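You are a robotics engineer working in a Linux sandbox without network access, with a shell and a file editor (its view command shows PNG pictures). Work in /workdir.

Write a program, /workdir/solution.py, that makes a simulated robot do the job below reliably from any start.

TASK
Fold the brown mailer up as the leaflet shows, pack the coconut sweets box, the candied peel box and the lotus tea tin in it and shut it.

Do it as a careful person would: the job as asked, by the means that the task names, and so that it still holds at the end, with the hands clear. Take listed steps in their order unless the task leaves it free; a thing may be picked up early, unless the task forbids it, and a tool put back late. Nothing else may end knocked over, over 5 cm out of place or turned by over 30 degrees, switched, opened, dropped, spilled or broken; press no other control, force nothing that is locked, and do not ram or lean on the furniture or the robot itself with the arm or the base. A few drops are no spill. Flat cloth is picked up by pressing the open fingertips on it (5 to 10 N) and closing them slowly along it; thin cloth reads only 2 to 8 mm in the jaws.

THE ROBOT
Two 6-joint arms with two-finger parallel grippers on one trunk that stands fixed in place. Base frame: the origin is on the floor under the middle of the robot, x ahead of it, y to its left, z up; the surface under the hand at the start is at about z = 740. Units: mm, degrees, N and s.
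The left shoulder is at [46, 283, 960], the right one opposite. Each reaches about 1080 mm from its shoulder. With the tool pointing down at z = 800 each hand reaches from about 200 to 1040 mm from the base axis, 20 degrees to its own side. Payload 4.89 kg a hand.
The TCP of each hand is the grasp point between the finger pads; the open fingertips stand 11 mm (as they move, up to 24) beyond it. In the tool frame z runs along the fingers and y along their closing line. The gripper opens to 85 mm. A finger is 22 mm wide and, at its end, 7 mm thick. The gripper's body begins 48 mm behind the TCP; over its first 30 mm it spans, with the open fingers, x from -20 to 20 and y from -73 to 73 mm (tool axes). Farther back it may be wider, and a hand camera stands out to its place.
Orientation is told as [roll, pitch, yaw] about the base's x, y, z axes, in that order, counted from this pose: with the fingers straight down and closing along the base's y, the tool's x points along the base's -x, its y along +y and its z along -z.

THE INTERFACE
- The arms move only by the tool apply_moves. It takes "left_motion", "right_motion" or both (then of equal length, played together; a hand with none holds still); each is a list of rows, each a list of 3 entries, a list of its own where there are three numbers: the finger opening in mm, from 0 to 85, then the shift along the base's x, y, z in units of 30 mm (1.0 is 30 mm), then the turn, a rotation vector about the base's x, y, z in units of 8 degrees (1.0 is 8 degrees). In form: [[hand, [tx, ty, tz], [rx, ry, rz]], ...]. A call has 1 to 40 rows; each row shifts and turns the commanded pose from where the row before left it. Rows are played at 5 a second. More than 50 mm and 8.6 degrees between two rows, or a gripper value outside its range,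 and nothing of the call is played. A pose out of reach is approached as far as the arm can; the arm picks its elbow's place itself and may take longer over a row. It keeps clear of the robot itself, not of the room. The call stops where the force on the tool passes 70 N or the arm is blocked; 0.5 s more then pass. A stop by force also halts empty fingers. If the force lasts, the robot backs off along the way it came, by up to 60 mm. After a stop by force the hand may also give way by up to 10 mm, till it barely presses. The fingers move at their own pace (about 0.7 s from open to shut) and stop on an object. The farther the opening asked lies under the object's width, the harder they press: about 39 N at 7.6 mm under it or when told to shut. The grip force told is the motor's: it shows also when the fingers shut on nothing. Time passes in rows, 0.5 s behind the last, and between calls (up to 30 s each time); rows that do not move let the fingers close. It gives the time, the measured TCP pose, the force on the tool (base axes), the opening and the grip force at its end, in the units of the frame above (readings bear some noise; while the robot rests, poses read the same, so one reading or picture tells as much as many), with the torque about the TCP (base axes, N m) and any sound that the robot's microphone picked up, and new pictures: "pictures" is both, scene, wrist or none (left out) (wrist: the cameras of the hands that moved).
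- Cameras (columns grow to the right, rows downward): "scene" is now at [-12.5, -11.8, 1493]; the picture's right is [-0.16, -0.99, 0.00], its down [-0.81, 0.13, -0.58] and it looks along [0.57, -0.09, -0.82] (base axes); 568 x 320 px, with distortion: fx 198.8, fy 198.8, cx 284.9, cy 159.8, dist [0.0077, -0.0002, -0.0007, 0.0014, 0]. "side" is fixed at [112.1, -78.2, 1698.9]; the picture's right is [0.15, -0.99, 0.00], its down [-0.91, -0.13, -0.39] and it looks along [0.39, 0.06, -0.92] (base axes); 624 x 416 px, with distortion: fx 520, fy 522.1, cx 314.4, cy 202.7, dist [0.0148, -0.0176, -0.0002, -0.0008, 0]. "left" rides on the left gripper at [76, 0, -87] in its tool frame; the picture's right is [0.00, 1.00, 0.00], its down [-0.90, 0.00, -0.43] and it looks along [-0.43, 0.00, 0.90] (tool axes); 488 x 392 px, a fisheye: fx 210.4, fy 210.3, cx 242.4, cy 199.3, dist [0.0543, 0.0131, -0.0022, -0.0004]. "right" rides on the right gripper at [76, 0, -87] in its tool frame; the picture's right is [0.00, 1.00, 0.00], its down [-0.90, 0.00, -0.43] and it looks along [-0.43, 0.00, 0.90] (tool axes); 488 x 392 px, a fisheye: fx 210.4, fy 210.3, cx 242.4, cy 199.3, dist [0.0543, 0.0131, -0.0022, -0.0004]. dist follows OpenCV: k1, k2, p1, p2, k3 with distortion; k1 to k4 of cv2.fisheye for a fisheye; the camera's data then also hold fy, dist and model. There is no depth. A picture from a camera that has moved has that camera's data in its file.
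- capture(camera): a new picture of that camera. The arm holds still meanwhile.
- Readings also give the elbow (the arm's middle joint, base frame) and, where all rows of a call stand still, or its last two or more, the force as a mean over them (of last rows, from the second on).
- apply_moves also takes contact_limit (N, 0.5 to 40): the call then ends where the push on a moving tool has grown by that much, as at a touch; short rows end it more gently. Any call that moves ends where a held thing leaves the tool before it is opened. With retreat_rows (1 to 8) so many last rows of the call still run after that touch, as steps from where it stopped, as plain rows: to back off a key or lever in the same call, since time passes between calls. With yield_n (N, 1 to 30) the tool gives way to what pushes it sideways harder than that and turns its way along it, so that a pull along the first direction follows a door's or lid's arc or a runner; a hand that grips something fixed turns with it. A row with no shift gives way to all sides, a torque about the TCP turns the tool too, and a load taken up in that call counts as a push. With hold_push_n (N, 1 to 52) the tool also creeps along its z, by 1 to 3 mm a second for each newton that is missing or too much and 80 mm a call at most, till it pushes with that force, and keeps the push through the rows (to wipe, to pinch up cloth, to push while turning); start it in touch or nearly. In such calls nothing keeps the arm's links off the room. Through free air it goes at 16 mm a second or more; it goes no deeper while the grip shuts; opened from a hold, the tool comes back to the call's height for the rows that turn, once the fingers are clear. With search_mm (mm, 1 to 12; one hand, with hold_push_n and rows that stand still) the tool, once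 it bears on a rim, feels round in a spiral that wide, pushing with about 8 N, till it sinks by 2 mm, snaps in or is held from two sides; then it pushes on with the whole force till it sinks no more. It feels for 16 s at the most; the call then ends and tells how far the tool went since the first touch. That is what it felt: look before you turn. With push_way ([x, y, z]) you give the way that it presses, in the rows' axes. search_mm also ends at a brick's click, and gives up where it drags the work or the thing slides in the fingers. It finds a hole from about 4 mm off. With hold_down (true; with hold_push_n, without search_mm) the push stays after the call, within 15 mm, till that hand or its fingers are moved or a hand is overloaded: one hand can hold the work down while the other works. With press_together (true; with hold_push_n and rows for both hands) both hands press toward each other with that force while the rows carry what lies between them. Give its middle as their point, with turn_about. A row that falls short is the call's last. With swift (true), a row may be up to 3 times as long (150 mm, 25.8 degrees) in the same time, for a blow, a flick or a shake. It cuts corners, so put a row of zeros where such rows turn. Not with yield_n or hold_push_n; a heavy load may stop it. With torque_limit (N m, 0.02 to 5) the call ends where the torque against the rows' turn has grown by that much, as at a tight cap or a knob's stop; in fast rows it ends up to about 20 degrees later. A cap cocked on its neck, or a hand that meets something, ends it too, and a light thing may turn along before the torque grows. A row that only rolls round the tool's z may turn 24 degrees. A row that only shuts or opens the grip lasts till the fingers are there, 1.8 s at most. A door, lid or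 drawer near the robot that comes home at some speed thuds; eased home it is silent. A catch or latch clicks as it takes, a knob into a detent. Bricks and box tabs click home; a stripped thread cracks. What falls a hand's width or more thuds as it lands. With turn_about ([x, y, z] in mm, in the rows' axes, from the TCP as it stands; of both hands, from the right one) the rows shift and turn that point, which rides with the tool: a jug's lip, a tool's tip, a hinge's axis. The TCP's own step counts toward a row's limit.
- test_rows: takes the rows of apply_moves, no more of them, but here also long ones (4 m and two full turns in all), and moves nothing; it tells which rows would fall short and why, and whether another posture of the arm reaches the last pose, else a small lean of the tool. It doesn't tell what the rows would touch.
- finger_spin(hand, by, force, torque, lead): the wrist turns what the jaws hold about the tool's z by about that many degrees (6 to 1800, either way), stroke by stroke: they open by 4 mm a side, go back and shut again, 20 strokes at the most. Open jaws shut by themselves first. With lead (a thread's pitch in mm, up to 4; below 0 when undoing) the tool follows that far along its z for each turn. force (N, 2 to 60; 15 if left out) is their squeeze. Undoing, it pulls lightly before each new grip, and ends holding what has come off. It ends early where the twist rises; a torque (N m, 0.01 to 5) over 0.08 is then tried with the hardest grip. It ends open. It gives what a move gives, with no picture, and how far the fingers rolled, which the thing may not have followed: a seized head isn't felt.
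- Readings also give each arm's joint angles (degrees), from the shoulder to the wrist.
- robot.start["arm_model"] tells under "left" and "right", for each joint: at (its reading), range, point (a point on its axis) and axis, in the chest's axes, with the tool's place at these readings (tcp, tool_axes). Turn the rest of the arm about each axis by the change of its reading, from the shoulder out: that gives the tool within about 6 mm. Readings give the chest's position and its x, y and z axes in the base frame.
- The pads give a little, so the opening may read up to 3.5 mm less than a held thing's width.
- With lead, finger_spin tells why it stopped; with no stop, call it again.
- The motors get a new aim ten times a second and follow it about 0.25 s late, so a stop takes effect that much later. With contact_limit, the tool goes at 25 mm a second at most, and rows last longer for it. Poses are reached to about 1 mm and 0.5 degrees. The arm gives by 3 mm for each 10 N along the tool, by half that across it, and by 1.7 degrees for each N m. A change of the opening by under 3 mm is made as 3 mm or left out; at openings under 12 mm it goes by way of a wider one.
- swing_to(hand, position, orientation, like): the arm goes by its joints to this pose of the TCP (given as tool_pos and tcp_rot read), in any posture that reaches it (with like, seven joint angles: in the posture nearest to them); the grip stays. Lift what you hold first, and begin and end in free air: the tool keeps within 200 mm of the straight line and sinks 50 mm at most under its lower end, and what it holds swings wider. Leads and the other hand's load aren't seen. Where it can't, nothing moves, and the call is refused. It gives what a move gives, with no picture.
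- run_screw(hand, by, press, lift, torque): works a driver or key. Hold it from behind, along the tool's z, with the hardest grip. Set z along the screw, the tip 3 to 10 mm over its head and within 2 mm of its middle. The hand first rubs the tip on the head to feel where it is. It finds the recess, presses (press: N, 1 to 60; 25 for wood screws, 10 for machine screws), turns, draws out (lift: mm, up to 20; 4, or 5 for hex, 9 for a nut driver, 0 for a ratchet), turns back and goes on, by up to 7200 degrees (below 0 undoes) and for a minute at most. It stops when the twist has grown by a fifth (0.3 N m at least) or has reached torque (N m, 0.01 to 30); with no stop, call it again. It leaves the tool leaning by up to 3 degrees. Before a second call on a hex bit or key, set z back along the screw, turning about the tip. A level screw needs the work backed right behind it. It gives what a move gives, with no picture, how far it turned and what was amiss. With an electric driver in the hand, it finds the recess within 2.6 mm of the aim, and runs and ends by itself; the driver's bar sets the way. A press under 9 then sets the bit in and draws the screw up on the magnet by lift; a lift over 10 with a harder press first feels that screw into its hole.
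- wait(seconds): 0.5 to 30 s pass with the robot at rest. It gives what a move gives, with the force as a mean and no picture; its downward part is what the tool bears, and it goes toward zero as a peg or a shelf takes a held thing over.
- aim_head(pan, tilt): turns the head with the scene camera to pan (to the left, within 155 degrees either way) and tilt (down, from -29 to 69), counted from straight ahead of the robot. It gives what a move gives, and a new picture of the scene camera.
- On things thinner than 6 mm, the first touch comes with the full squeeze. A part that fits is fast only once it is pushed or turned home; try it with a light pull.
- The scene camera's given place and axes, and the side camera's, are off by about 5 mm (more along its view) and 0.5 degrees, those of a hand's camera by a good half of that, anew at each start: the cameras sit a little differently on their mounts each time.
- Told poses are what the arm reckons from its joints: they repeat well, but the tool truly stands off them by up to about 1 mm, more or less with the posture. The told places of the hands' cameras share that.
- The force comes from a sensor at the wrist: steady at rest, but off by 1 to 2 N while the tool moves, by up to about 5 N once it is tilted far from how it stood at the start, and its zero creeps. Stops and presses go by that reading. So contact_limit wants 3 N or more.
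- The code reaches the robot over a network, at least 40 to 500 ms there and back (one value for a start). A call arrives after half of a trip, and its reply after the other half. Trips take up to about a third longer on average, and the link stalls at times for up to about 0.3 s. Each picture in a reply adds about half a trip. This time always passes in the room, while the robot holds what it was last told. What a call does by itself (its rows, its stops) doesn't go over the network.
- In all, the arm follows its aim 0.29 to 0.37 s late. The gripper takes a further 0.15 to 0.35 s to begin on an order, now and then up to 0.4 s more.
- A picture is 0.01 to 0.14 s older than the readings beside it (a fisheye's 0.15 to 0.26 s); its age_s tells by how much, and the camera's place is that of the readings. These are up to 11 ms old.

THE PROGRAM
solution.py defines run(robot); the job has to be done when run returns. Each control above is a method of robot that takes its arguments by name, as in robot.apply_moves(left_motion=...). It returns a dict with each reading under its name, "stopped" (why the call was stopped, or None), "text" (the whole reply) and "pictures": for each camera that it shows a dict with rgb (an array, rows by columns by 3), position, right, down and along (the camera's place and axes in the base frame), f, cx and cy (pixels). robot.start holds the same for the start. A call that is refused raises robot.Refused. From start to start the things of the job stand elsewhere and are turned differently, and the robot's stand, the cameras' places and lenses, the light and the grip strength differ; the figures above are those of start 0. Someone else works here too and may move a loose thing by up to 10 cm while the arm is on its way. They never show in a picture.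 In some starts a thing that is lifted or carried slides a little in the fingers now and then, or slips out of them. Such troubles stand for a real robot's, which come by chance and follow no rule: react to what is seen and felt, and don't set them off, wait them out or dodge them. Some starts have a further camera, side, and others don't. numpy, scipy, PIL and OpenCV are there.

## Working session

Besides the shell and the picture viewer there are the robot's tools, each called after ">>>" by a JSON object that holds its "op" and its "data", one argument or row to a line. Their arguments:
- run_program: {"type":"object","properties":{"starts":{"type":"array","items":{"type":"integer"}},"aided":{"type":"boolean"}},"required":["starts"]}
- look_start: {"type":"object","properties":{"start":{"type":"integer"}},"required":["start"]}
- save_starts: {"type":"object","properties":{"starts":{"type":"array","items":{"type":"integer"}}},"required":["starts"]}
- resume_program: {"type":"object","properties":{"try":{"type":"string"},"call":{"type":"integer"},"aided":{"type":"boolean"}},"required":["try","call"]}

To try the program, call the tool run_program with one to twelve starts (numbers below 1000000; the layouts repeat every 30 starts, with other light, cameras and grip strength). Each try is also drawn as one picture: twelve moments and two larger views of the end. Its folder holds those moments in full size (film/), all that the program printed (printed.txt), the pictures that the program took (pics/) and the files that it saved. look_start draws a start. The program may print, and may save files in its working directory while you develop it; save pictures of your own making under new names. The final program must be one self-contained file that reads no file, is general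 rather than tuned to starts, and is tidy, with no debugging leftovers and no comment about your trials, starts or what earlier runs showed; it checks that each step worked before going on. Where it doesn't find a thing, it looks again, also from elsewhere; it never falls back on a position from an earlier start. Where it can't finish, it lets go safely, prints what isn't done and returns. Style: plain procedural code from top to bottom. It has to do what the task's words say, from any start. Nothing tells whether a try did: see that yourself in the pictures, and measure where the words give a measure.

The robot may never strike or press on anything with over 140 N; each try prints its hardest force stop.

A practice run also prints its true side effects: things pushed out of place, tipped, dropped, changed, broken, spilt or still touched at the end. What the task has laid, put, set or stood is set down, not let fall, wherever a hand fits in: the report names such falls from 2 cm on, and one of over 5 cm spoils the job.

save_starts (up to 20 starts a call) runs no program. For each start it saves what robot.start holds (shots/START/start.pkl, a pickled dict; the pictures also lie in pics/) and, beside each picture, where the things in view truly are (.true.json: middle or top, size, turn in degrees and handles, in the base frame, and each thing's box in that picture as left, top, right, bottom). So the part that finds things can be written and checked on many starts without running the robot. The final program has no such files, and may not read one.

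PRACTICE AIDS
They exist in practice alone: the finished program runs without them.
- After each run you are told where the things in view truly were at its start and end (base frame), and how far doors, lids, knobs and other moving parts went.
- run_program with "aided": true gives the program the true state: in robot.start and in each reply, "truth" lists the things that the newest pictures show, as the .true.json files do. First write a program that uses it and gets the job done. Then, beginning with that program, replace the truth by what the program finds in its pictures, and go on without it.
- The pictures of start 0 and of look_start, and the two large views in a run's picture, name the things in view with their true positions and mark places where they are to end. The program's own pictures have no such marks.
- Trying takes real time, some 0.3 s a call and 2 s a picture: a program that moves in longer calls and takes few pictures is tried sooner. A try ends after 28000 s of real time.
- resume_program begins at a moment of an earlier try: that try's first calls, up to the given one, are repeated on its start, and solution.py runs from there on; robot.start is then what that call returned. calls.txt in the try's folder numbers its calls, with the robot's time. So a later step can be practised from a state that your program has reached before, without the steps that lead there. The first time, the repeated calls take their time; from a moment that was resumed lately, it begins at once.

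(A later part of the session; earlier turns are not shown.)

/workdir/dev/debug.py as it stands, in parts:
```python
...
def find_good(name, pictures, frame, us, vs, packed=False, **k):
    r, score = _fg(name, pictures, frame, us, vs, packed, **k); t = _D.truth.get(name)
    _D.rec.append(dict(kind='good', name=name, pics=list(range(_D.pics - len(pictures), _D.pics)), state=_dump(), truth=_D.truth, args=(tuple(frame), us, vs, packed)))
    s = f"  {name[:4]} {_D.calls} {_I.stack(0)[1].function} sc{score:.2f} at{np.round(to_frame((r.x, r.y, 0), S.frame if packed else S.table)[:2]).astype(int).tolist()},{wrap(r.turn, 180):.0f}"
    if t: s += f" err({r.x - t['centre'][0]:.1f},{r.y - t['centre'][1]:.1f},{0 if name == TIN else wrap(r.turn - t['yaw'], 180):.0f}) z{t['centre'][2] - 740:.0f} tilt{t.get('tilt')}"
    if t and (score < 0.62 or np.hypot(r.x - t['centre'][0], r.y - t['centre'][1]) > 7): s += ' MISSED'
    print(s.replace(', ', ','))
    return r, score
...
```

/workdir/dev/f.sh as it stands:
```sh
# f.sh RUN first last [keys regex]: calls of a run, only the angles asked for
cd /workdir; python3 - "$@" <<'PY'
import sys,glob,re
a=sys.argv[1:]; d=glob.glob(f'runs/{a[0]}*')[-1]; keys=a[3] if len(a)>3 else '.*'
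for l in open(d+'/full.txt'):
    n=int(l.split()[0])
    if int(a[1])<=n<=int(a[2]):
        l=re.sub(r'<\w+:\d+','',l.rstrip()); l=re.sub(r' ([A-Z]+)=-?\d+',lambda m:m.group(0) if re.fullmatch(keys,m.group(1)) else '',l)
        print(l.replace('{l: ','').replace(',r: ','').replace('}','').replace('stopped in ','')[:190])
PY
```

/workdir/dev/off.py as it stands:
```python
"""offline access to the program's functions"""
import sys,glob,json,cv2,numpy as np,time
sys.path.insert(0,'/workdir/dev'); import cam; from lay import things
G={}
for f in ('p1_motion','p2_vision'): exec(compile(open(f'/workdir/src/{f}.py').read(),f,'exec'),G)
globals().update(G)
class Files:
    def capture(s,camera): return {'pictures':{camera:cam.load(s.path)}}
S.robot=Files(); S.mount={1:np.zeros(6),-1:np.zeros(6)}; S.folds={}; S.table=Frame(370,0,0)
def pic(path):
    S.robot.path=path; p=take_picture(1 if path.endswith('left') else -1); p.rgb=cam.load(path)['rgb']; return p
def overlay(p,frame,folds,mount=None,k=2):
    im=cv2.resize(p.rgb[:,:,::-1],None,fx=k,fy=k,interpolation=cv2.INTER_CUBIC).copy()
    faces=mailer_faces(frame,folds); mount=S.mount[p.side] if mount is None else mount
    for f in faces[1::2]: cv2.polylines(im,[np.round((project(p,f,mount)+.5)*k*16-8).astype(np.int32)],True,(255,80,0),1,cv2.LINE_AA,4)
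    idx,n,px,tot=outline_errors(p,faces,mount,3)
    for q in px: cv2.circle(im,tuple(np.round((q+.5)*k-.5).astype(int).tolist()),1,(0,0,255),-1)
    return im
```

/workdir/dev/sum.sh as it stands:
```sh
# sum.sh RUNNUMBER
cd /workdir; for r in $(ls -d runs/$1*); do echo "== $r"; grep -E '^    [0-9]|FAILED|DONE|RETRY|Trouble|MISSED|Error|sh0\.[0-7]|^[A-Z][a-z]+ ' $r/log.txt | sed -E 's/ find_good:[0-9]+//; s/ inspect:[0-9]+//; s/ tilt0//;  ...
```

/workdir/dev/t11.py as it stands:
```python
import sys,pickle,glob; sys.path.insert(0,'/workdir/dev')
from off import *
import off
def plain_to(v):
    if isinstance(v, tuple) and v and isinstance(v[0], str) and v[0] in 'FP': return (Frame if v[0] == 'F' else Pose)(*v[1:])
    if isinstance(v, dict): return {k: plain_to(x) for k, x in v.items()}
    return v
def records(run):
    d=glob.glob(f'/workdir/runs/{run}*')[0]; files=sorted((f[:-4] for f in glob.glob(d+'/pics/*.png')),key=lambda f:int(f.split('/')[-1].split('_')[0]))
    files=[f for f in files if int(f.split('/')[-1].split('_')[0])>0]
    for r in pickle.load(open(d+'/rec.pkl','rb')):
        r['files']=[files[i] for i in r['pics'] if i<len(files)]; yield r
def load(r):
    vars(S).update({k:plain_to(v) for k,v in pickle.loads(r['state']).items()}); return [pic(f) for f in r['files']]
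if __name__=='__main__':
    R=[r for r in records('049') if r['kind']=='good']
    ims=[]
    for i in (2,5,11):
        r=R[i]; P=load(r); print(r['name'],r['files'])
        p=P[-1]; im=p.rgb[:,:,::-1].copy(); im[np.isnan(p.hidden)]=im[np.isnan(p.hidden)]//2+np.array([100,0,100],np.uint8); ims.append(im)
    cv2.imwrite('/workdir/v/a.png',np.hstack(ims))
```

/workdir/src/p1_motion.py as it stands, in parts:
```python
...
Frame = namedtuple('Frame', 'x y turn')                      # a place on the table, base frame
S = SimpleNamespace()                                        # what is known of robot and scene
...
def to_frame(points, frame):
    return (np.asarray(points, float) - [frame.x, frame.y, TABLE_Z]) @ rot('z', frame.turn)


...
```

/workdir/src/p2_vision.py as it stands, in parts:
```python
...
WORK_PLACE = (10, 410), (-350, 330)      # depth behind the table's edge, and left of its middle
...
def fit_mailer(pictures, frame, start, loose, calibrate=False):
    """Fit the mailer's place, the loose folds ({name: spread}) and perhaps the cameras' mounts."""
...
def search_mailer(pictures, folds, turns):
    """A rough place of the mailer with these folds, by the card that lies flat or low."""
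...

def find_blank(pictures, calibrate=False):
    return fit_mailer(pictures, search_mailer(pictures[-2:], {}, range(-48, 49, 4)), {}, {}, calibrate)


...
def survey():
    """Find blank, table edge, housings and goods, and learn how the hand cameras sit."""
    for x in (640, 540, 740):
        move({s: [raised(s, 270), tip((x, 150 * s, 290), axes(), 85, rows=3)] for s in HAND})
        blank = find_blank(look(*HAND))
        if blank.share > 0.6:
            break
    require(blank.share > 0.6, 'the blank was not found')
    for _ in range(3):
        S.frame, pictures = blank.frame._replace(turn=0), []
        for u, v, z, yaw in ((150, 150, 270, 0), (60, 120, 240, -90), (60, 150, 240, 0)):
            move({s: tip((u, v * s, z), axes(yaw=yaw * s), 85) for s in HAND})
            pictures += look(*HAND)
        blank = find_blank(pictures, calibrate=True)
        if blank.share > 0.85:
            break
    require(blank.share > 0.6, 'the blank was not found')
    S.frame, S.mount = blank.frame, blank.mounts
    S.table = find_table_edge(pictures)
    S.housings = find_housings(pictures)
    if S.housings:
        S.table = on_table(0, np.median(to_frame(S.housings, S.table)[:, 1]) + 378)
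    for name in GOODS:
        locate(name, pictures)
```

```bash
cd /workdir && H=20 sh dev/sum.sh 056; cat runs/056_start51/log.txt | cut -c1-200
```

```text
== runs/056_start44
DONE LLW=95 RLW=94 box[1,0],1 LID (91.4, 88.1) t 692.8
== runs/056_start45
    0 MOVED 321 pick_up:1044<pack:1148 candied [-47.0, -3.0, 0.0] tilt 0
    0 MOVED 326 lower:1065<pack:1160 brown m [-23.0, 0.0, -10.0] tilt 0
    0 MOVED 387 shut_lid:954 candied [25.0, -3.0, -23.0] tilt 0
DONE LLW=94 RLW=89 box[0,0],1 LID (91.5, 88.0) t 709.5
== runs/056_start46
DONE LLW=96 RLW=93 box[0,-1],-0 LID (91.5, 88.0) t 661.6
== runs/056_start47
    0 MOVED 292 pack:1159 candied [-50.0, 81.0, -34.0] tilt 0
    292 t590 pack:1159 [-1,-1,-1][0,0,0]} g60.0,0.0 BW=89 FW=90 box[0,0],0 STOP row 10 (right hand): the held thing left the tool; the commanded
While trying to pack the candied peel box: it slipped out of the fingers.
  cand 301 is_packed sc0.00 at[-36,-24],-74 err(-21.6,148.5,-73) z10 MISSED
  cand 305 is_packed sc0.03 at[-50,-3],74 err(-35.0,169.5,75) z10 MISSED
RETRY is_packed ('candied peel box',) 314 box[0,0],0
DONE LLW=96 RLW=93 box[0,0],1 LID (91.4, 88.1) t 811.5
== runs/056_start48
DONE LLW=92 RLW=95 box[-1,0],-0 LID (91.4, 88.1) t 657.5
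== runs/056_start49
    0 MOVED 31 pick_up:1044<move_aside:1102 candied [-22.0, -56.0, 0.0] tilt 0
While trying to clear the work place: the candied peel box is not in the jaws.
  cand 40 locate sc0.68 at[88,-300],-34 err(7.0,4.1,-9) z10 MISSED
  cand 44 locate sc0.68 at[88,-300],-34 err(7.0,4.1,-9) z10 MISSED
    286 t513 pick_up:1050<pack:1148 [0,-1,-1][1,-1,0]} g24.8,60.5 box[0,-1],-0 STOP row 3 (left hand): the held thing left the tool; the commanded p
While trying to pack the coconut sweets box: it slipped out of the fingers.
    287 t515 let_go:182 [0,0,2][1,-1,0]} g0.0,60.5 box[0,-1],-0 STOP row 5 (left hand): the force on the tool changed by as much as w
  coco 297 is_packed sc0.44 at[26,-49],18 err(-56.1,-305.0,17) z11 MISSED
  coco 301 is_packed sc0.41 at[11,-44],-48 err(-71.1,-299.0,-49) z11 MISSED
RETRY is_packed ('coconut sweets box',) 306 box[0,0],-0
    0 MOVED 314 pack:1159 coconut [-34.0, -15.0, -34.0] tilt 0
    314 t551 pack:1159 [0,0,-1][1,-1,0]} g0.0,85.3 FW=90 box[0,0],-0 STOP row 6 (left hand): the held thing left the tool; the commanded p
While trying to pack the coconut sweets box: it slipped out of the fingers.
  coco 323 is_packed sc0.45 at[25,-52],-4 err(-23.8,-293.2,-4) z11 MISSED
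  coco 327 is_packed sc0.44 at[28,-51],-4 err(-20.8,-291.7,-4) z11 MISSED
RETRY is_packed ('coconut sweets box',) 332 box[0,0],-0
DONE LLW=93 RLW=94 box[0,-1],0 LID (91.4, 88.0) t 793.2
== runs/056_start50
DONE LLW=93 RLW=95 box[-1,0],0 LID (91.5, 88.0) t 735.7
== runs/056_start51
FAILED  box[489,15],26
    raise Trouble(what)
<run_path>.Trouble: the blank was not found
== runs/056_start52
    35 t58 move_aside:1107<clear_work_place:1118 [0,0,0][0,1,1]} g85.0,0.0  box[-1,1],-0 STOP row 14 (right hand): the held thing left the tool; the commanded
While trying to clear the work place: it slipped out of the fingers.
RETRY work_place_is_clear () 58  box[-1,0],-0
DONE LLW=93 RLW=96 box[0,0],0 LID (91.4, 88.1) t 819.5
== runs/056_start53
    0 MOVED 298 pick_up:1044<pack:1148 candied [-16.0, 50.0, 0.0] tilt 0
    0 MOVED 299 pick_up:1045<pack:1148 candied [-12.0, 39.0, 0.0] tilt 0
While trying to pack the candied peel box: the candied peel box is not in the jaws.
  cand 310 is_packed sc0.03 at[-17,-15],55 err(-72.7,146.2,53) z10 MISSED
  cand 314 is_packed sc0.00 at[-44,-7],85 err(-99.6,153.9,83) z10 MISSED
RETRY is_packed ('candied peel box',) 319 box[0,0],1
DONE LLW=93 RLW=94 box[-1,0],-0 LID (91.4, 88.1) t 844.5
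16:43
STAGE 0 survey call 0 t=0.0
FAILED  box[489,15],26
    ~~~~~~^^
  File "solution.py", line 558, in survey
    require(blank.share > 0.6, 'the blank was not found')
    ~~~~~~~^^^^^^^^^^^^^^^^^^^^^^^^^^^^^^^^^^^^^^^^^^^^^^
  File "solution.py", line 30, in require
    raise Trouble(what)
<run_path>.Trouble: the blank was not found
```

```bash
cd /workdir && ls runs/056_start51/pics | grep png | tr '\n' ' '; cat > dev/t15.py <<'E'
import sys; sys.path.insert(0,'/workdir/dev')
from t11 import *
d='/workdir/runs/056_start51/pics/'
fs=sorted(f[:-4] for f in glob.glob(d+'*.png') if '000_' not in f)
P=[pic(f) for f in fs[:2]]
fit=find_blank(P); print(fit)
ims=[np.hstack([p.rgb[:,:,::-1],cv2.cvtColor(np.clip(128+p.warmth*200,0,255).astype(np.uint8),8),cv2.cvtColor(np.clip(128+np.nan_to_num(p.brown+p.hidden,nan=-1)*300,0,255).astype(np.uint8),8)]) for p in P]
cv2.imwrite('/workdir/v/a.png',np.vstack(ims))
fit=fit_mailer(P,Frame(489,15,26),{},{}); print(fit)
E
python3 dev/t15.py
```

```text
000_left.png 000_right.png 000_scene.png 000_side.png 003_left.png 004_right.png 008_left.png 009_right.png 013_left.png 014_right.png Fit(frame=Frame(x=np.float64(494.81004341919515), y=np.float64(15.680711625960091), turn=np.float64(25.884446514123532)), folds={}, mounts={1: array([0., 0., 0., 0., 0., 0.]), -1: array([0., 0., 0., 0., 0., 0.])}, share=np.float64(0.5807495842147343))
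Fit(frame=Frame(x=np.float64(494.8437872111582), y=np.float64(15.634520685129598), turn=np.float64(25.8823322365015)), folds={}, mounts={1: array([0., 0., 0., 0., 0., 0.]), -1: array([0., 0., 0., 0., 0., 0.])}, share=np.float64(0.5730218737339691))
```

View /workdir/v/a.png

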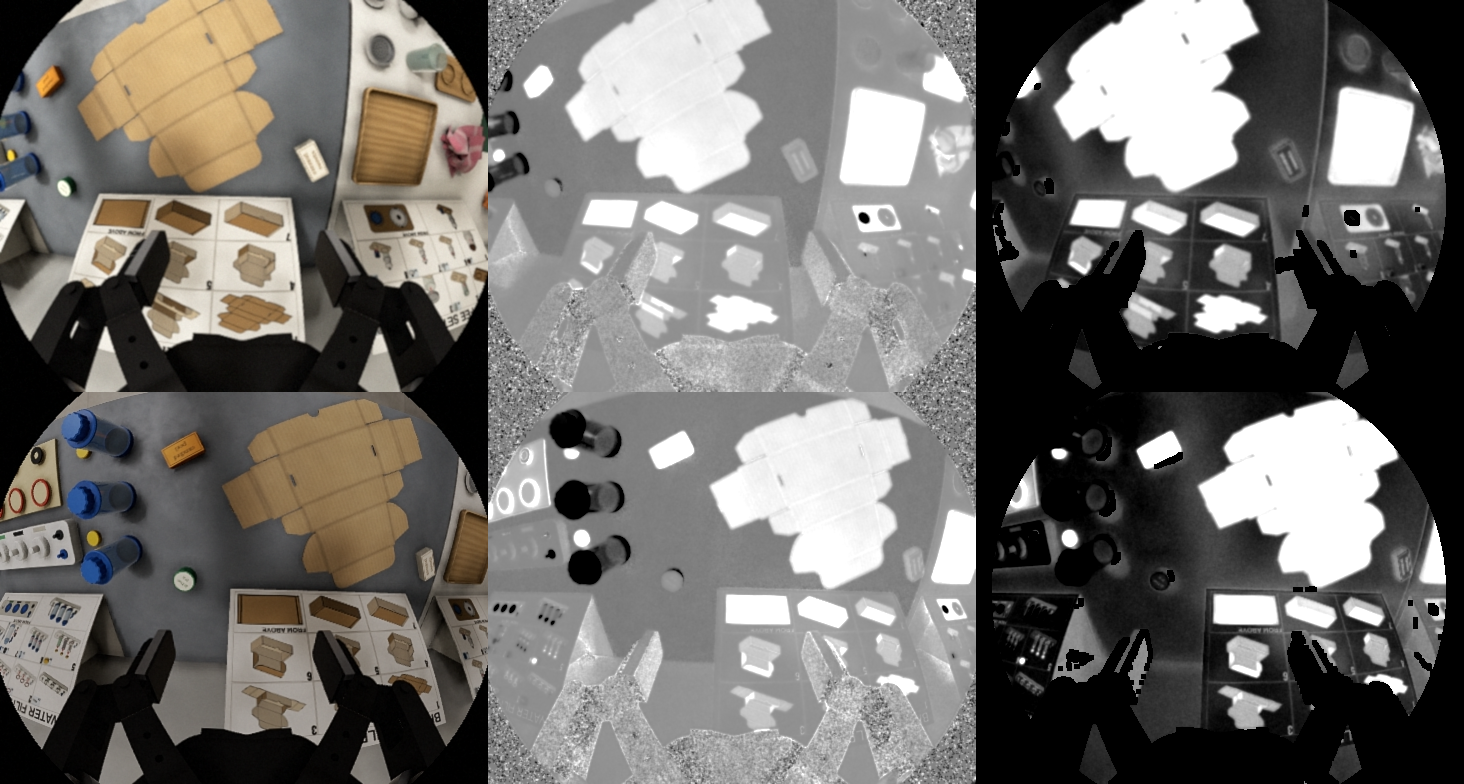

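```bash
cd /workdir && python3 - <<'E'
p='/workdir/src/p2_vision.py'; s=open(p).read()
s=s.replace('''def find_blank(pictures, calibrate=False):
    return fit_mailer(pictures, search_mailer(pictures[-2:], {}, range(-48, 49, 4)), {}, {}, calibrate)''','''def find_blank(pictures):
    return fit_mailer(pictures, search_mailer(pictures[-2:], {}, range(-48, 49, 4)), {}, {}, calibrate=True)''')
s=s.replace("find_blank(pictures, calibrate=True)","find_blank(pictures)")
open(p,'w').write(s)
E
cat > dev/t15.py <<'E'
import sys; sys.path.insert(0,'/workdir/dev')
from t11 import *
for d in sorted(glob.glob('/workdir/runs/05[3-6]*')):
    fs=sorted(f[:-4] for f in glob.glob(d+'/pics/*.png') if '000_' not in f)
    S.table=Frame(370,0,0); S.mount={1:np.zeros(6),-1:np.zeros(6)}
    P=[pic(f) for f in fs[:2]]
    print(d[-11:],f'{find_blank(P).share:.2f}',end='; ')
E
python3 dev/t15.py; echo; sh dev/f.sh 056_start45 316 336 'BW|FW' | cut -c1-170; grep -A12 "STAGE 13" runs/056_start45/log.txt | cut -c1-150;  sh dev/f.sh 056_start45 380 392 'L|TF|RLW' | cut -c1-170
```

```text
/053_start3 0.98; /053_start4 0.99; /053_start5 0.98; /054_start0 0.99; /054_start1 0.99; 054_start10 0.98; /054_start2 0.99; /054_start6 0.97; /054_start7 0.98; /054_start8 0.99; /054_start9 1.00; 055_start41 0.98; 055_start42 0.98; 055_start43 0.98; 056_start44 0.99; 056_start45 0.99; 056_start46 0.97; 056_start47 0.99; 056_start48 0.99; 056_start49 0.99; 056_start50 0.98; 056_start51 0.97; 056_start52 0.98; 056_start53 0.97; 
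317 t537 is_packed:1176 [0,0,1][-1,0,0] g60.0,59.5 box[1,0],0
318 t538 pick_up:1036 [-1,1,1][0,1,0] g60.0,55.9 box[1,0],0
319 t540 pick_up:1037 [0,1,1][0,0,0] g60.0,55.9 box[1,0],0
321 t541 pick_up:1044 [0,1,1][0,0,1] g60.0,55.7 box[1,0],0
322 t543 pick_up:1045 [-1,1,2][0,0,0] g60.0,55.7 box[1,0],0
323 t545 pick_up:1047 [-1,1,1][0,0,1] g60.0,36.0 box[1,0],0
324 t546 pick_up:1050 [-1,1,1][0,0,0] g60.0,36.0 box[1,0],0
325 t552 pack:1159 [-1,0,1][0,-1,5] g60.0,36.0 BW=89 FW=90 box[-1,0],0
326 t554 lower:1065 [-1,0,1][1,0,3] g60.0,35.5 BW=89 FW=89 box[-24,0],-1
327 t555 pack:1163 [-1,0,1][0,1,0] g60.0,43.2 BW=89 FW=89 box[-24,0],-1
328 t557 pack:1164 [-1,0,1][0,0,1] g60.0,43.2 BW=89 FW=89 box[-24,0],-1
329 t558 pack:1167 [-1,0,1][0,0,0] g60.0,60.5 BW=89 FW=89 box[-24,0],-1
330 t560 inspect:524 [-1,0,0][0,0,0] g60.0,60.5 box[-24,0],-1
331 t561 inspect:525 [0,0,1][-1,0,0] g60.0,60.5 box[-24,0],-1
334 t563 is_packed:1174 [0,1,0][0,0,0] g60.0,60.5 BW=89 box[1,1],0
335 t564 is_packed:1175 [0,1,0][0,0,0] g60.0,60.5 BW=89 box[1,1],0
STAGE 13 pack the candied peel box call 317 t=537.0
  cand 320 pick_up sc0.97 at[309,-228],0 err(-1.6,0.2,-1) z10 tilt0
    0 MOVED 321 pick_up:1044<pack:1148 candied [-47.0, -3.0, 0.0] tilt 0
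    0 MOVED 326 lower:1065<pack:1160 brown m [-23.0, 0.0, -10.0] tilt 0
  look 333 is_packed sh0.95 moved(-25.2,-0.9,-0.8) err(-0.8,-0.7,-0.0) 
  cand 336 is_packed sc0.69 at[-24,-7],9 err(-1.5,-2.8,9) z36 tilt57
STAGE 14 fold the left wing call 337 t=565.9
  look 349 wing_is_folded sh0.93 moved(-0.9,-0.4,-0.2) err(-0.7,-0.0,-0.2) LLW=96/94
STAGE 15 fold the right wing call 349 t=596.3
  look 361 wing_is_folded sh0.93 moved(-0.7,-0.2,-0.2) err(-0.4,-0.3,-0.5) RLW=97/94
STAGE 16 crease the tuck flap call 361 t=626.6
  look 379 tuck_flap_is_creased sh0.99 moved(0.4,0.6,-0.3) err(-1.0,-0.7,0.2) TF=56/57
STAGE 17 shut the lid call 379 t=664.5
380 t669 shut_lid:945 [1,-1,2][-2,-1,0] g46.1,0.0 L=-4 RLW=94 TF=57 box[1,1],-0
381 t671 shut_lid:947 [0,-1,2][-1,-1,2] g46.1,0.0 L=-4 RLW=94 TF=57 box[1,1],-0 STOP row 8 (right hand): the force on the tool changed by as much as
382 t672 shut_lid:948 [1,-1,2][-2,-1,9] g46.1,0.0 L=-4 RLW=94 TF=57 box[1,1],-0
383 t676 shut_lid:949 [0,-1,6][-2,-1,10] g46.3,0.0 RLW=94 TF=116 box[1,1],-0
384 t680 shut_lid:950 [2,0,4][-2,-1,9] g47.5,0.0 L=50 RLW=94 TF=116 box[1,1],-0
385 t682 shut_lid:951 [5,0,9][-4,-1,10] g74.4,0.0 L=47 RLW=94 TF=109 box[0,1],1
386 t685 shut_lid:953 [9,4,25][-6,-2,9] g76.3,0.0 L=52 RLW=94 TF=111 box[0,1],1
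387 t689 shut_lid:954 [0,0,6][-1,0,0] g73.2,0.0 L=70 RLW=94 TF=103 box[1,0],6
388 t691 shut_lid:955 [0,1,8][-1,0,0] g73.7,0.0 L=92 RLW=89 TF=88 box[1,0],6
389 t693 shut_lid:956 [3,1,13][-1,-1,0] g74.9,0.0 L=92 RLW=89 TF=88 box[1,0],6
390 t701 shut_lid:957 [3,1,13][-1,-1,0] g74.9,0.0 L=92 RLW=89 TF=88 box[0,0],7
391 t705 shut_lid:958 [-1,0,1][-1,-1,0] g72.7,0.0 L=92 TF=88 box[0,0],7
392 t708 inspect:524 [-1,1,0][-1,0,0] g60.7,60.7 RLW=89 box[0,0],7
```

```bash
cd /workdir && cat > dev/t16.py <<'E'
import sys,time; sys.path.insert(0,'/workdir/dev')
from t11 import *
import os
from multiprocessing import Pool
def one(run):
    out=[]
    for r in records(run):
        if r['kind']=='good' and r['args'][1]==WORK_PLACE[0]:
            P=load(r); n=r['name']; t=r['truth'].get(n)
            a,sa=find_good(n,P,S.table,(0,520),(-420,355))
            ok=bool(t) and np.hypot(a.x-t['centre'][0],a.y-t['centre'][1])<10
            b,sb=max((find_good(n,P,S.table,*w) for w in (((385,520),(-235,235)),((0,520),(-420,-345)),((0,520),(325,355)))),key=lambda x:x[1])
            out.append((n[:4],len(P),bool(ok),round(float(sa),2),round(float(sb),2),np.round(to_frame((b.x,b.y,0),S.table)[:2]).astype(int).tolist()))
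    return out
runs=[os.path.basename(d) for d in glob.glob('/workdir/runs/05[56]*') if not d.endswith('51')]
O=[x for o in Pool(2).map(one,runs) for x in o]
for n in ('lotu','coco','cand'):
    for k in (6,2):
        o=[x for x in O if x[0]==n and x[1]==k]
        print(n,k,len(o),'wrong',[x[3:] for x in o if not x[2]],'low',sorted(x[3] for x in o)[:5],'false',sorted((x[4:] for x in o),reverse=True)[:4])
E
time python3 dev/t16.py
```

```text
lotu 6 12 wrong [] low [0.85, 0.86, 0.88, 0.92, 0.93] false [(0.68, [136, -400]), (0.63, [403, -49]), (0.62, [404, 170]), (0.6, [403, -52])]
lotu 2 14 wrong [] low [0.88, 0.92, 0.93, 0.93, 0.93] false [(0.8, [47, -366]), (0.79, [47, -366]), (0.76, [130, -402]), (0.75, [427, 46])]
coco 6 12 wrong [(0.68, 0.64, [412, 186])] low [0.68, 0.78, 0.84, 0.86, 0.87] false [(0.7, [140, -393]), (0.65, [415, 200]), (0.65, [412, 196]), (0.64, [412, 186])]
coco 2 17 wrong [] low [0.85, 0.85, 0.85, 0.86, 0.87] false [(0.81, [140, -390]), (0.74, [142, -388]), (0.72, [146, -387]), (0.72, [142, -390])]
cand 6 12 wrong [] low [0.81, 0.82, 0.82, 0.83, 0.83] false [(0.37, [429, -127]), (0.26, [463, 140]), (0.26, [427, -118]), (0.24, [451, 110])]
cand 2 24 wrong [] low [0.68, 0.68, 0.74, 0.75, 0.76] false [(0.43, [420, -166]), (0.41, [426, -174]), (0.41, [426, -175]), (0.38, [426, -170])]
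real	0m19.714s
user	0m37.747s
sys	0m0.740s
```

```bash
cd /workdir && wc -l src/*.py && cat src/p1_motion.py
```

```text
  187 src/p1_motion.py
  387 src/p2_vision.py
  390 src/p3_steps.py
  220 src/p4_goods.py
   59 src/p5_run.py
 1243 total
"""Fold the brown mailer, pack the three goods in it and shut it.

Most poses are given in the mailer's frame: the origin lies on the table under the middle
of its base, u points to the lid, v to the left and z up. A side is +1 (left) or -1 (right).
"""
from collections import namedtuple
from contextlib import suppress
from types import SimpleNamespace

import cv2
import numpy as np
from scipy.spatial.transform import Rotation

LEFT, RIGHT = 1, -1
HAND = {LEFT: 'left', RIGHT: 'right'}
DOWN = np.diag([-1.0, 1.0, -1.0])       # tool axes with the fingers straight down
TABLE_Z = 740.0

Pose = namedtuple('Pose', 'p R gap rows', defaults=(1,))     # TCP, tool axes, opening, least rows
Frame = namedtuple('Frame', 'x y turn')                      # a place on the table, base frame
S = SimpleNamespace()                                        # what is known of robot and scene


class Trouble(Exception):
    """A step did not work out."""


def require(done, what):
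    if not done:
        raise Trouble(what)


# ---------------------------------------------------------------- frames and poses

def rot(axis, degrees):
    return Rotation.from_euler(axis, degrees, degrees=True).as_matrix()


def cos_sin(degrees):
    return np.cos(np.radians(degrees)), np.sin(np.radians(degrees))


def wrap(degrees, period=360):
    return (degrees + period / 2) % period - period / 2


def to_base(points, frame):
    return np.asarray(points, float) @ rot('z', frame.turn).T + [frame.x, frame.y, TABLE_Z]


def to_frame(points, frame):
    return (np.asarray(points, float) - [frame.x, frame.y, TABLE_Z]) @ rot('z', frame.turn)


def on_table(depth, left):
    """The frame that far behind the table's front edge and left of the work place's middle."""
    return Frame(*to_base((depth, left, 0), S.table)[:2], S.table.turn)


def axes(back=0, left=0, yaw=0):
    """Tool axes for a hand that is turned by yaw and leans back (+u) and to the left (+v)."""
    return rot('y', back) @ rot('x', -left) @ rot('z', yaw) @ DOWN


def finger_reach(gap):
    """How far the fingertips stand beyond the TCP at this opening."""
    return np.sqrt(57.5 ** 2 - (gap / 2 - 5.7) ** 2) - 33


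def tip(point, R, gap=0, edge=(0, 0), rows=1):
    """The pose that puts a point of the fingertips' plane (tool x, y) at the given point."""
    return Pose(np.asarray(point, float) - R @ [*edge, finger_reach(gap)], R, gap, rows)


def shifted(pose, du=0, dv=0, dz=0, gap=None, rows=1):
    return Pose(pose.p + [du, dv, dz], pose.R, pose.gap if gap is None else gap, rows)


def here(side):
    """The pose that this hand was last sent to."""
    aim = S.aim[side]
    return Pose(to_frame(aim.p, S.frame), rot('z', -S.frame.turn) @ aim.R, aim.gap)


def raised(side, z):
    return shifted(here(side), dz=max(0, z - here(side).p[2]))


# ---------------------------------------------------------------- moving

def reading(side, name):
    return np.array(S.reply[f'{HAND[side]}_{name}'], float)


def measured_pose(side, gap):
    return Pose(reading(side, 'tool_pos'), rot('xyz', reading(side, 'tcp_rot')) @ DOWN, gap)


def turn_between(a, b):
    return Rotation.from_matrix(b.R @ a.R.T).as_rotvec(degrees=True)


def subdivide(start, goal, step, turn):
    """Even rows from one set of poses to the next, for all moving hands together."""
    count = max(max(goal[s].rows, np.linalg.norm(goal[s].p - start[s].p) / step,
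                    np.linalg.norm(turn_between(start[s], goal[s])) / turn) for s in goal)
    count = int(np.ceil(count - 1e-6))
    return [{s: Pose(start[s].p + (goal[s].p - start[s].p) * k / count,
                     Rotation.from_rotvec(turn_between(start[s], goal[s]) * k / count,
                                          degrees=True).as_matrix() @ start[s].R, goal[s].gap)
             for s in goal} for k in range(1, count + 1)]


def move(ways, step=45, turn=8.4, carrying=False, **options):
    """Send the hands through their poses ({side: pose or poses}), step mm a row at most.

    Returns False where a touch (with contact_limit) or the loss of a carried thing ended it.
    """
    ways = {s: [way] if isinstance(way, Pose) else way for s, way in ways.items()}
    path, last = [], dict(S.aim)
    for i in range(max(map(len, ways.values()))):
        goal = {s: way[i] if i < len(way) else way[-1]._replace(rows=1) for s, way in ways.items()}
        goal = {s: w._replace(p=to_base(w.p, S.frame), R=rot('z', S.frame.turn) @ w.R)
                for s, w in goal.items()}
        path += subdivide(last, goal, step, turn)
        last = goal
    while path:
        path[:1] = subdivide(S.aim, path[0], 49, 8.5)
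        rows = {f'{HAND[s]}_motion': [] for s in ways}
        for poses in path[:40]:
            for s, pose in poses.items():
                rows[f'{HAND[s]}_motion'].append([float(pose.gap), ((pose.p - S.aim[s].p) / 30).tolist(),
                                                  (turn_between(S.aim[s], pose) / 8).tolist()])
                S.aim[s] = pose
        S.reply = S.robot.apply_moves(**rows, **options)
        S.clicked |= 'click' in S.reply['text']
        why = S.reply['stopped']
        for s in ways:
            if why or f'{HAND[s]} hand out of reach' in S.reply['text']:
                S.aim[s] = measured_pose(s, S.aim[s].gap)
        if not why:
            path = path[40:]
        elif 'left the tool' in why and not carrying:      # two fingertips lifted off the card
            path = path[min(int(why.split('row ')[1].split()[0]), len(path)) - 1:]
        elif 'left the tool' in why or 'contact_limit' in options:
            return False
        else:
            raise Trouble(f'a move was stopped ({why})')
    return True


def wait(seconds):
    S.reply = S.robot.wait(seconds=seconds)


def set_gap(side, gap):
    """Open or shut the fingers on the spot; returns the opening that they reach."""
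    move({side: shifted(here(side), gap=gap, rows=2)})
    return float(reading(side, 'finger_gap'))


def press(touching, force):
    """Lower the hands from just above these touching poses till each presses with that force."""
    move({s: shifted(pose, dz=8) for s, pose in touching.items()}, step=25)
    unloaded = {s: reading(s, 'contact_force')[2] for s in touching}
    move({s: shifted(pose, dz=-force / 2.3) for s, pose in touching.items()}, step=6)
    for _ in range(4):
        missing = {s: force + unloaded[s] - reading(s, 'contact_force')[2] for s in touching}
        if max(map(abs, missing.values())) < 1.5:
            return
        move({s: shifted(here(s), dz=np.clip(-missing[s] / 2.6, -2, 3)) for s in touching})
    require(max(missing.values()) < force / 2, 'the fingers found nothing to press on')


def let_go():
    """Set down a good that is held, open the fingers that pinch card and draw both hands back."""
    for side in HAND:
        S.aim[side] = measured_pose(side, S.aim[side].gap)
        gap = float(reading(side, 'finger_gap'))
        if gap > here(side).gap + 15:
            above_table = here(side).p[2] - finger_reach(gap)
            move({side: shifted(here(side), dz=-above_table)}, step=5, carrying=True, contact_limit=6)
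        if gap > here(side).gap + 1.5:
            set_gap(side, min(gap + 12, 85))
    move({s: shifted(here(s), *(-60 * here(s).R[:, 2])) for s in HAND}, step=12)
    move({s: raised(s, 230) for s in HAND}, step=25)
    S.holder = None
```

```bash
cd /workdir && cat src/p4_goods.py src/p5_run.py
```

```text
# ---------------------------------------------------------------- handling the goods

Grasp = namedtuple('Grasp', 'side place turn lean along width')
# the grip for packing (lean, shift along the good) and where the good is set down and pushed to
# (u, v, v), with v counted towards the tin's side
PACKING = {TIN: (20, 0, 20, 26, 51), COCONUT: (10, 0, 3, -30, -49), CANDIED: (10, -16, 3, 5, 5)}


def grasp_pose(grasp, place, turn, z, gap, rows=1):
    """The hand's pose with the grasped good's middle at this place and its underside at z."""
    heading = rot('z', turn - S.frame.turn)
    point = to_frame((place.x, place.y, TABLE_Z + z + 3.5 + 11 * abs(cos_sin(grasp.lean)[1])), S.frame)
    pose = tip(point + heading @ [grasp.along, 0, 0], heading @ axes(-grasp.lean), grasp.width)
    return pose._replace(gap=gap, rows=rows)


def hand_points(pose):
    """Points on the outside of fingers, knuckles, body and camera, in the base frame."""
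    half, reach = pose.gap / 2, finger_reach(pose.gap)
    fingers = [(x, y * s, z) for s in HAND for width, y, z in (
        (11, half, reach), (11, half + 8, reach), (8, half + 15, reach - 12), (11, half + 21, reach - 26),
        (14, half + 31, reach - 48), (18, 52 + half / 2, -50), (18, 66 + 0.4 * half, -68)) for x in (-width, 0, width)]
    body = [(x, y, z) for y in (-22, 22) for x, z in ((-56, -85), (-56, -120), (62, -94), (81, -85), (100, -113))]
    return to_base(np.array(fingers + body) @ pose.R.T + pose.p, S.frame)


def distance_to_block(points, frame, low, high):
    local = to_frame(points, frame)
    return np.linalg.norm(np.maximum(0, np.maximum(low - local, local - high)), axis=1).min()


def clearance(points, but):
    """How far these points stay from all that stands on the table, but for one good."""
    blocks = [(S.table, (-100, 360, 0), (500, 600, 35)), (S.table, (-100, 440, 0), (500, 600, 120)),    # next table
              (S.table, (383, -235, 0), (600, 235, 20)), (S.table, (420, -235, 0), (600, 235, 90))]    # leaflet
    blocks += [(Frame(*cap[:2], S.table.turn), (-27, -29, 0), (27, 29, 136)) for cap in S.housings]
    for name, place in S.goods.items():
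        if name != but and name not in S.packed:
            size = np.array(GOODS[name])
            blocks.append((place, size * [-0.5, -0.5, 0], size * [0.5, 0.5, 1]))
    if S.folds.get('back', 0) > 10:
        blocks += [(S.frame, (-52, -95, 0), (52, 95, 57)), (S.frame, (44, -128, 54), (58, 128, 200))]
    return min(distance_to_block(points, *block) for block in blocks)


def plan_grasp(name, packing):
    """The plainest grasp with room for the hand, and that room. For packing the grip is given."""
    place, (length, width, _) = S.goods[name], GOODS[name]
    side = LEFT if to_frame((place.x, place.y, 0), S.table)[1] > 0 else RIGHT
    if name == TIN:
        ways = [(turn, width) for turn in range(-135, 136, 15)]
    else:
        ways = [(wrap(place.turn + k), length if k % 180 else width) for k in range(0, 360, 180 if packing else 90)]
    grips = [PACKING[name][:2]] if packing else [(lean, 0) for lean in (0, -12, 12, -24, 24)]
    grasps = [Grasp(side, place, turn, lean, along, across)
              for turn, across in ways if abs(turn) <= 140 for lean, along in grips]
    rooms = [clearance(np.vstack([hand_points(grasp_pose(g, place, g.turn, z, min(g.width + 20, 85)))
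                                  for z in (0, 20, 40)]), name) for g in grasps]
    best = np.argmax([min(room, 14) - abs(g.turn) / 60 - abs(g.lean) / 12 - 4 * (g.width > width)
                      for g, room in zip(grasps, rooms)])
    return grasps[best], rooms[best]


def pick_up(name, packing):
    """Look at the good from above, grasp it and lift it a little. Gives the grasp."""
    for _ in range(4):
        grasp, room = plan_grasp(name, packing)
        require(room > 4 or not packing, f'the hand has no room at the {name}')
        side, opening = grasp.side, min(grasp.width + 20, 85)
        move({side: [raised(side, 170), grasp_pose(grasp, grasp.place, grasp.turn, 150, opening)]})
        place, score = find_good(name, look(side), grasp.place, (-70, 70), (-70, 70))
        require(score > 0.62, f'the {name} is no longer there')
        S.goods[name] = place
        turned = 0 if name == TIN else wrap(place.turn - grasp.place.turn, 180)
        if np.hypot(place.x - grasp.place.x, place.y - grasp.place.y) < 6 and abs(turned) < 8:
            break
    grasp = grasp._replace(place=place, turn=grasp.turn + turned)
    move({side: grasp_pose(grasp, place, grasp.turn, 32, opening)}, step=35)
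    require(move({side: grasp_pose(grasp, place, grasp.turn, 0, opening)}, step=5, contact_limit=6),
            f'the fingers came down on the {name}')
    if abs(set_gap(side, 0) - grasp.width) > 5:
        set_gap(side, opening)
        raise Trouble(f'the {name} is not in the jaws')
    carry(grasp, [grasp_pose(grasp, place, grasp.turn, 34, 0)], step=15)
    return grasp


def holding(grasp):
    return abs(reading(grasp.side, 'finger_gap') - grasp.width) < 6


def carry(grasp, way, step):
    require(move({grasp.side: way}, step=step, carrying=True) and holding(grasp), 'it slipped out of the fingers')


def lower(grasp, on_floor):
    """Lower the good till it bears on something. False if that is well above the floor."""
    for _ in range(3):
        move({grasp.side: shifted(on_floor, dz=-2)}, step=4, carrying=True, contact_limit=4)
        height = here(grasp.side).p[2] - on_floor.p[2]
        if height < 3 or not holding(grasp):
            return True
    return height < 14


def room_from_folding(name, place):
    """How far a good at this place stays from where blank, flaps and fingers will sweep."""
    size = np.array(GOODS[name]) / 2
    corners = to_base([(a * size[0], b * size[1], 10) for a in (-1, 0, 1) for b in (-1, 0, 1)], place)
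    room = min(distance_to_block(corners, S.table, *block) for block in (
        ((0, -240, 0), (185, 200, 30)), ((60, -195, 0), (185, 280, 30)), ((0, -188, 0), (350, 150, 30))))
    for share in np.linspace(0, 1, 5):
        blank = Frame(*(np.array(S.frame) * (1 - share) + np.array(on_table(*AT_EDGE)) * share))
        room = min(room, distance_to_block(np.vstack(mailer_faces(blank, {})), place, -size, size))
    return room


def parking_place(name):
    """A free place near the good where it is out of the way and can be taken for packing."""
    now, size = S.goods[name], np.array(GOODS[name]) / 2

    def merit(place):
        grasp = Grasp(LEFT, place, place.turn, *PACKING[name][:2], GOODS[name][1])
        corners = to_base([(a * size[0], b * size[1], 10) for a in (-1, 0, 1) for b in (-1, 0, 1)], place)
        room = clearance(np.vstack([hand_points(grasp_pose(grasp, place, place.turn, 0, grasp.width + 20)), corners]), name)
        if S.folds.get('back', 0) < 10 and room > 0:
            room = min(room, room_from_folding(name, place))
        return min(room, 18) - np.hypot(place.x - now.x, place.y - now.y) / 40

    return max((on_table(depth, left) for depth in range(190, 361, 17) for left in (-262, -245, -228, 200, 230, 260)),
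               key=merit)


def move_aside(name):
    """Lay a good, lengthwise to the robot, where it is out of the way and easy to take."""
    grasp, goal = pick_up(name, packing=False), parking_place(name)
    turn = goal.turn + (0 if grasp.width == GOODS[name][1] else np.copysign(90, grasp.turn))
    turn = grasp.turn if name == TIN and abs(grasp.turn) < 30 else turn
    depth, left = to_frame((grasp.place.x, grasp.place.y, 0), S.table)[:2]
    inward = on_table(min(depth, 330), np.clip(left, -235, 250))
    carry(grasp, [grasp_pose(grasp, inward, grasp.turn, 34, 0), grasp_pose(grasp, goal, turn, 34, 0),
                  grasp_pose(grasp, goal, turn, 14, 0)], step=25)
    require(lower(grasp, grasp_pose(grasp, goal, turn, 0, 0)), 'the place aside is not free')
    set_gap(grasp.side, min(grasp.width + 16, 85))
    move({grasp.side: raised(grasp.side, 170)})
    S.goods[name] = goal


def clear_work_place():
    for name in GOODS:
        if room_from_folding(name, S.goods[name]) < 8:
            move_aside(name)


def work_place_is_clear():
    pictures = look_over_table(290, 200)
    for name in GOODS:
        locate(name, pictures)
    inspect()
    return all(room_from_folding(name, place) > 4 for name, place in S.goods.items())


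def nudge(side, name, u, v, goal):
    """Push a good along the mailer's floor towards a side wall with the shut fingers."""
    way, R = np.sign(goal - v), axes(-PACKING[name][0])
    reach = way * (GOODS[name][1] / 2 + 7.5)
    start = v - reach - 8 * way
    move({side: [tip((u - 10, start, 85), R), tip((u, start, 62), R, rows=3), tip((u, start, 34), R)]}, step=20)
    if move({side: tip((u, start, 15), R)}, step=5, contact_limit=5):
        move({side: [tip((u, goal - reach, 15), R), tip((u, goal - reach - 6 * way, 15), R)]}, step=6)
    move({side: [shifted(here(side), dz=50), tip((u - 20, start, 95), R)]}, step=25)
    move({side: tip((-30, 150 * side, 110), axes(-10), 60)})


def pack(name):
    """Take a good from the table and lay it in its place in the mailer."""
    if name in S.packed:
        u, v = S.packed[name]
        return nudge(S.tin_side, name, u, v, PACKING[name][4] * S.tin_side)
    if plan_grasp(name, packing=True)[1] < 5:
        move_aside(name)
    grasp = pick_up(name, packing=True)
    if name == TIN:
        S.tin_side = grasp.side
    side, u, (v, final_v) = grasp.side, PACKING[name][2], np.multiply(PACKING[name][3:], S.tin_side)

    def at(u, v, z, turn=S.frame.turn, gap=0):
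        return grasp_pose(grasp, Frame(*to_base((u, v, 0), S.frame)[:2], 0), turn, z, gap)

    lies = to_frame((grasp.place.x, grasp.place.y, 0), S.frame)
    way = [at(min(lies[0], 200), 240 * side, 40, grasp.turn), at(-20, 240 * side, 40), at(-15, 160 * side, 40),
           at(-15, 130 * side, 72), at(u - 14, v, 72), at(u, v, 61), at(u, v, 30)]
    carry(grasp, way, step=22)
    if not lower(grasp, at(u, v, CARD)):
        carry(grasp, way[::-1] + [grasp_pose(grasp, grasp.place, grasp.turn, 34, 0)], step=22)
        raise Trouble('its place in the mailer is not free')
    set_gap(side, grasp.width + 7)
    move({side: [at(u, v, 56, gap=grasp.width + 7), at(u - 12, v, 82, gap=grasp.width + 7)]}, step=25)
    if final_v != v:
        return nudge(side, name, u, v, final_v)
    move({side: tip((-30, 150 * side, 110), axes(-10), 60)})


def is_packed(name):
    """Whether the good lies in the mailer and leaves room for the next; else it is found again."""
    inspect()
    for side in HAND:
        move({side: tip((45, 0, 235), axes(), 60)})
        place, score = find_good(name, look(side), S.frame, (-50, 51), (-87, 88), packed=True)
        move({side: outlook(side)})
        if score > 0.58:
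            u, v = S.packed[name] = to_frame((place.x, place.y, 0), S.frame)[:2]
            if name == TIN:
                S.tin_side = LEFT if v > 0 else RIGHT
            return name == CANDIED or v / (PACKING[name][4] * S.tin_side) > 0.85
    S.packed.pop(name, None)
    locate(name)
    return False


# ---------------------------------------------------------------- the job

# what is to be done, the action, the check that it has worked, and their argument
STEPS = [('clear the work place', clear_work_place, work_place_is_clear),
         ('fold up the back wall', fold_back_wall, back_wall_stands),
         ('fold up the front wall', fold_front_wall, front_wall_stands),
         ('fold in the right ears', fold_ears, ears_are_in, RIGHT),
         ('fold in the left ears', fold_ears, ears_are_in, LEFT),
         ('raise the left side wall', raise_side_wall, side_wall_is_raised, LEFT),
         ('lock the left side wall', lock_side_wall, side_wall_is_locked, LEFT),
         ('raise the right side wall', raise_side_wall, side_wall_is_raised, RIGHT),
         ('lock the right side wall', lock_side_wall, side_wall_is_locked, RIGHT),
         ('place the mailer for packing', place_for_packing, stands_for_packing),
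         (f'pack the {TIN}', pack, is_packed, TIN),
         (f'pack the {COCONUT}', pack, is_packed, COCONUT),
         (f'pack the {CANDIED}', pack, is_packed, CANDIED),
         ('fold the left wing', fold_wing, wing_is_folded, LEFT),
         ('fold the right wing', fold_wing, wing_is_folded, RIGHT),
         ('crease the tuck flap', crease_tuck_flap, tuck_flap_is_creased),
         ('shut the lid', shut_lid, lid_is_shut)]


def carry_out(what, action, has_worked, *arguments):
    """Do a step and check it; where it has not worked, do it again."""
    for _ in range(7):
        try:
            action(*arguments)
        except Trouble as trouble:
            print(f'While trying to {what}: {trouble}.')
            let_go()
        if has_worked(*arguments):
            return
    raise Trouble(f'could not {what}')


def begin(robot):
    S.robot, S.reply = robot, robot.start
    S.aim = {s: measured_pose(s, min(85.0, float(reading(s, 'finger_gap')))) for s in HAND}
    S.mount = {s: np.zeros(6) for s in HAND}
    S.table, S.frame = Frame(370, 0, 0), Frame(0, 0, 0)      # until they are seen
    S.folds, S.goods, S.packed, S.housings = {}, {}, {}, []
    S.holder, S.tin_side, S.clicked = None, None, False


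def run(robot):
    begin(robot)
    to_do = list(STEPS)
    try:
        survey()
        while to_do:
            carry_out(*to_do[0])
            to_do.pop(0)
        print('The mailer is folded, packed and shut.')
    except (Trouble, robot.Refused) as trouble:
        print(f'Giving up: {trouble}. Not done: {", ".join(step[0] for step in to_do)}.')
        with suppress(Trouble, robot.Refused):
            let_go()
```

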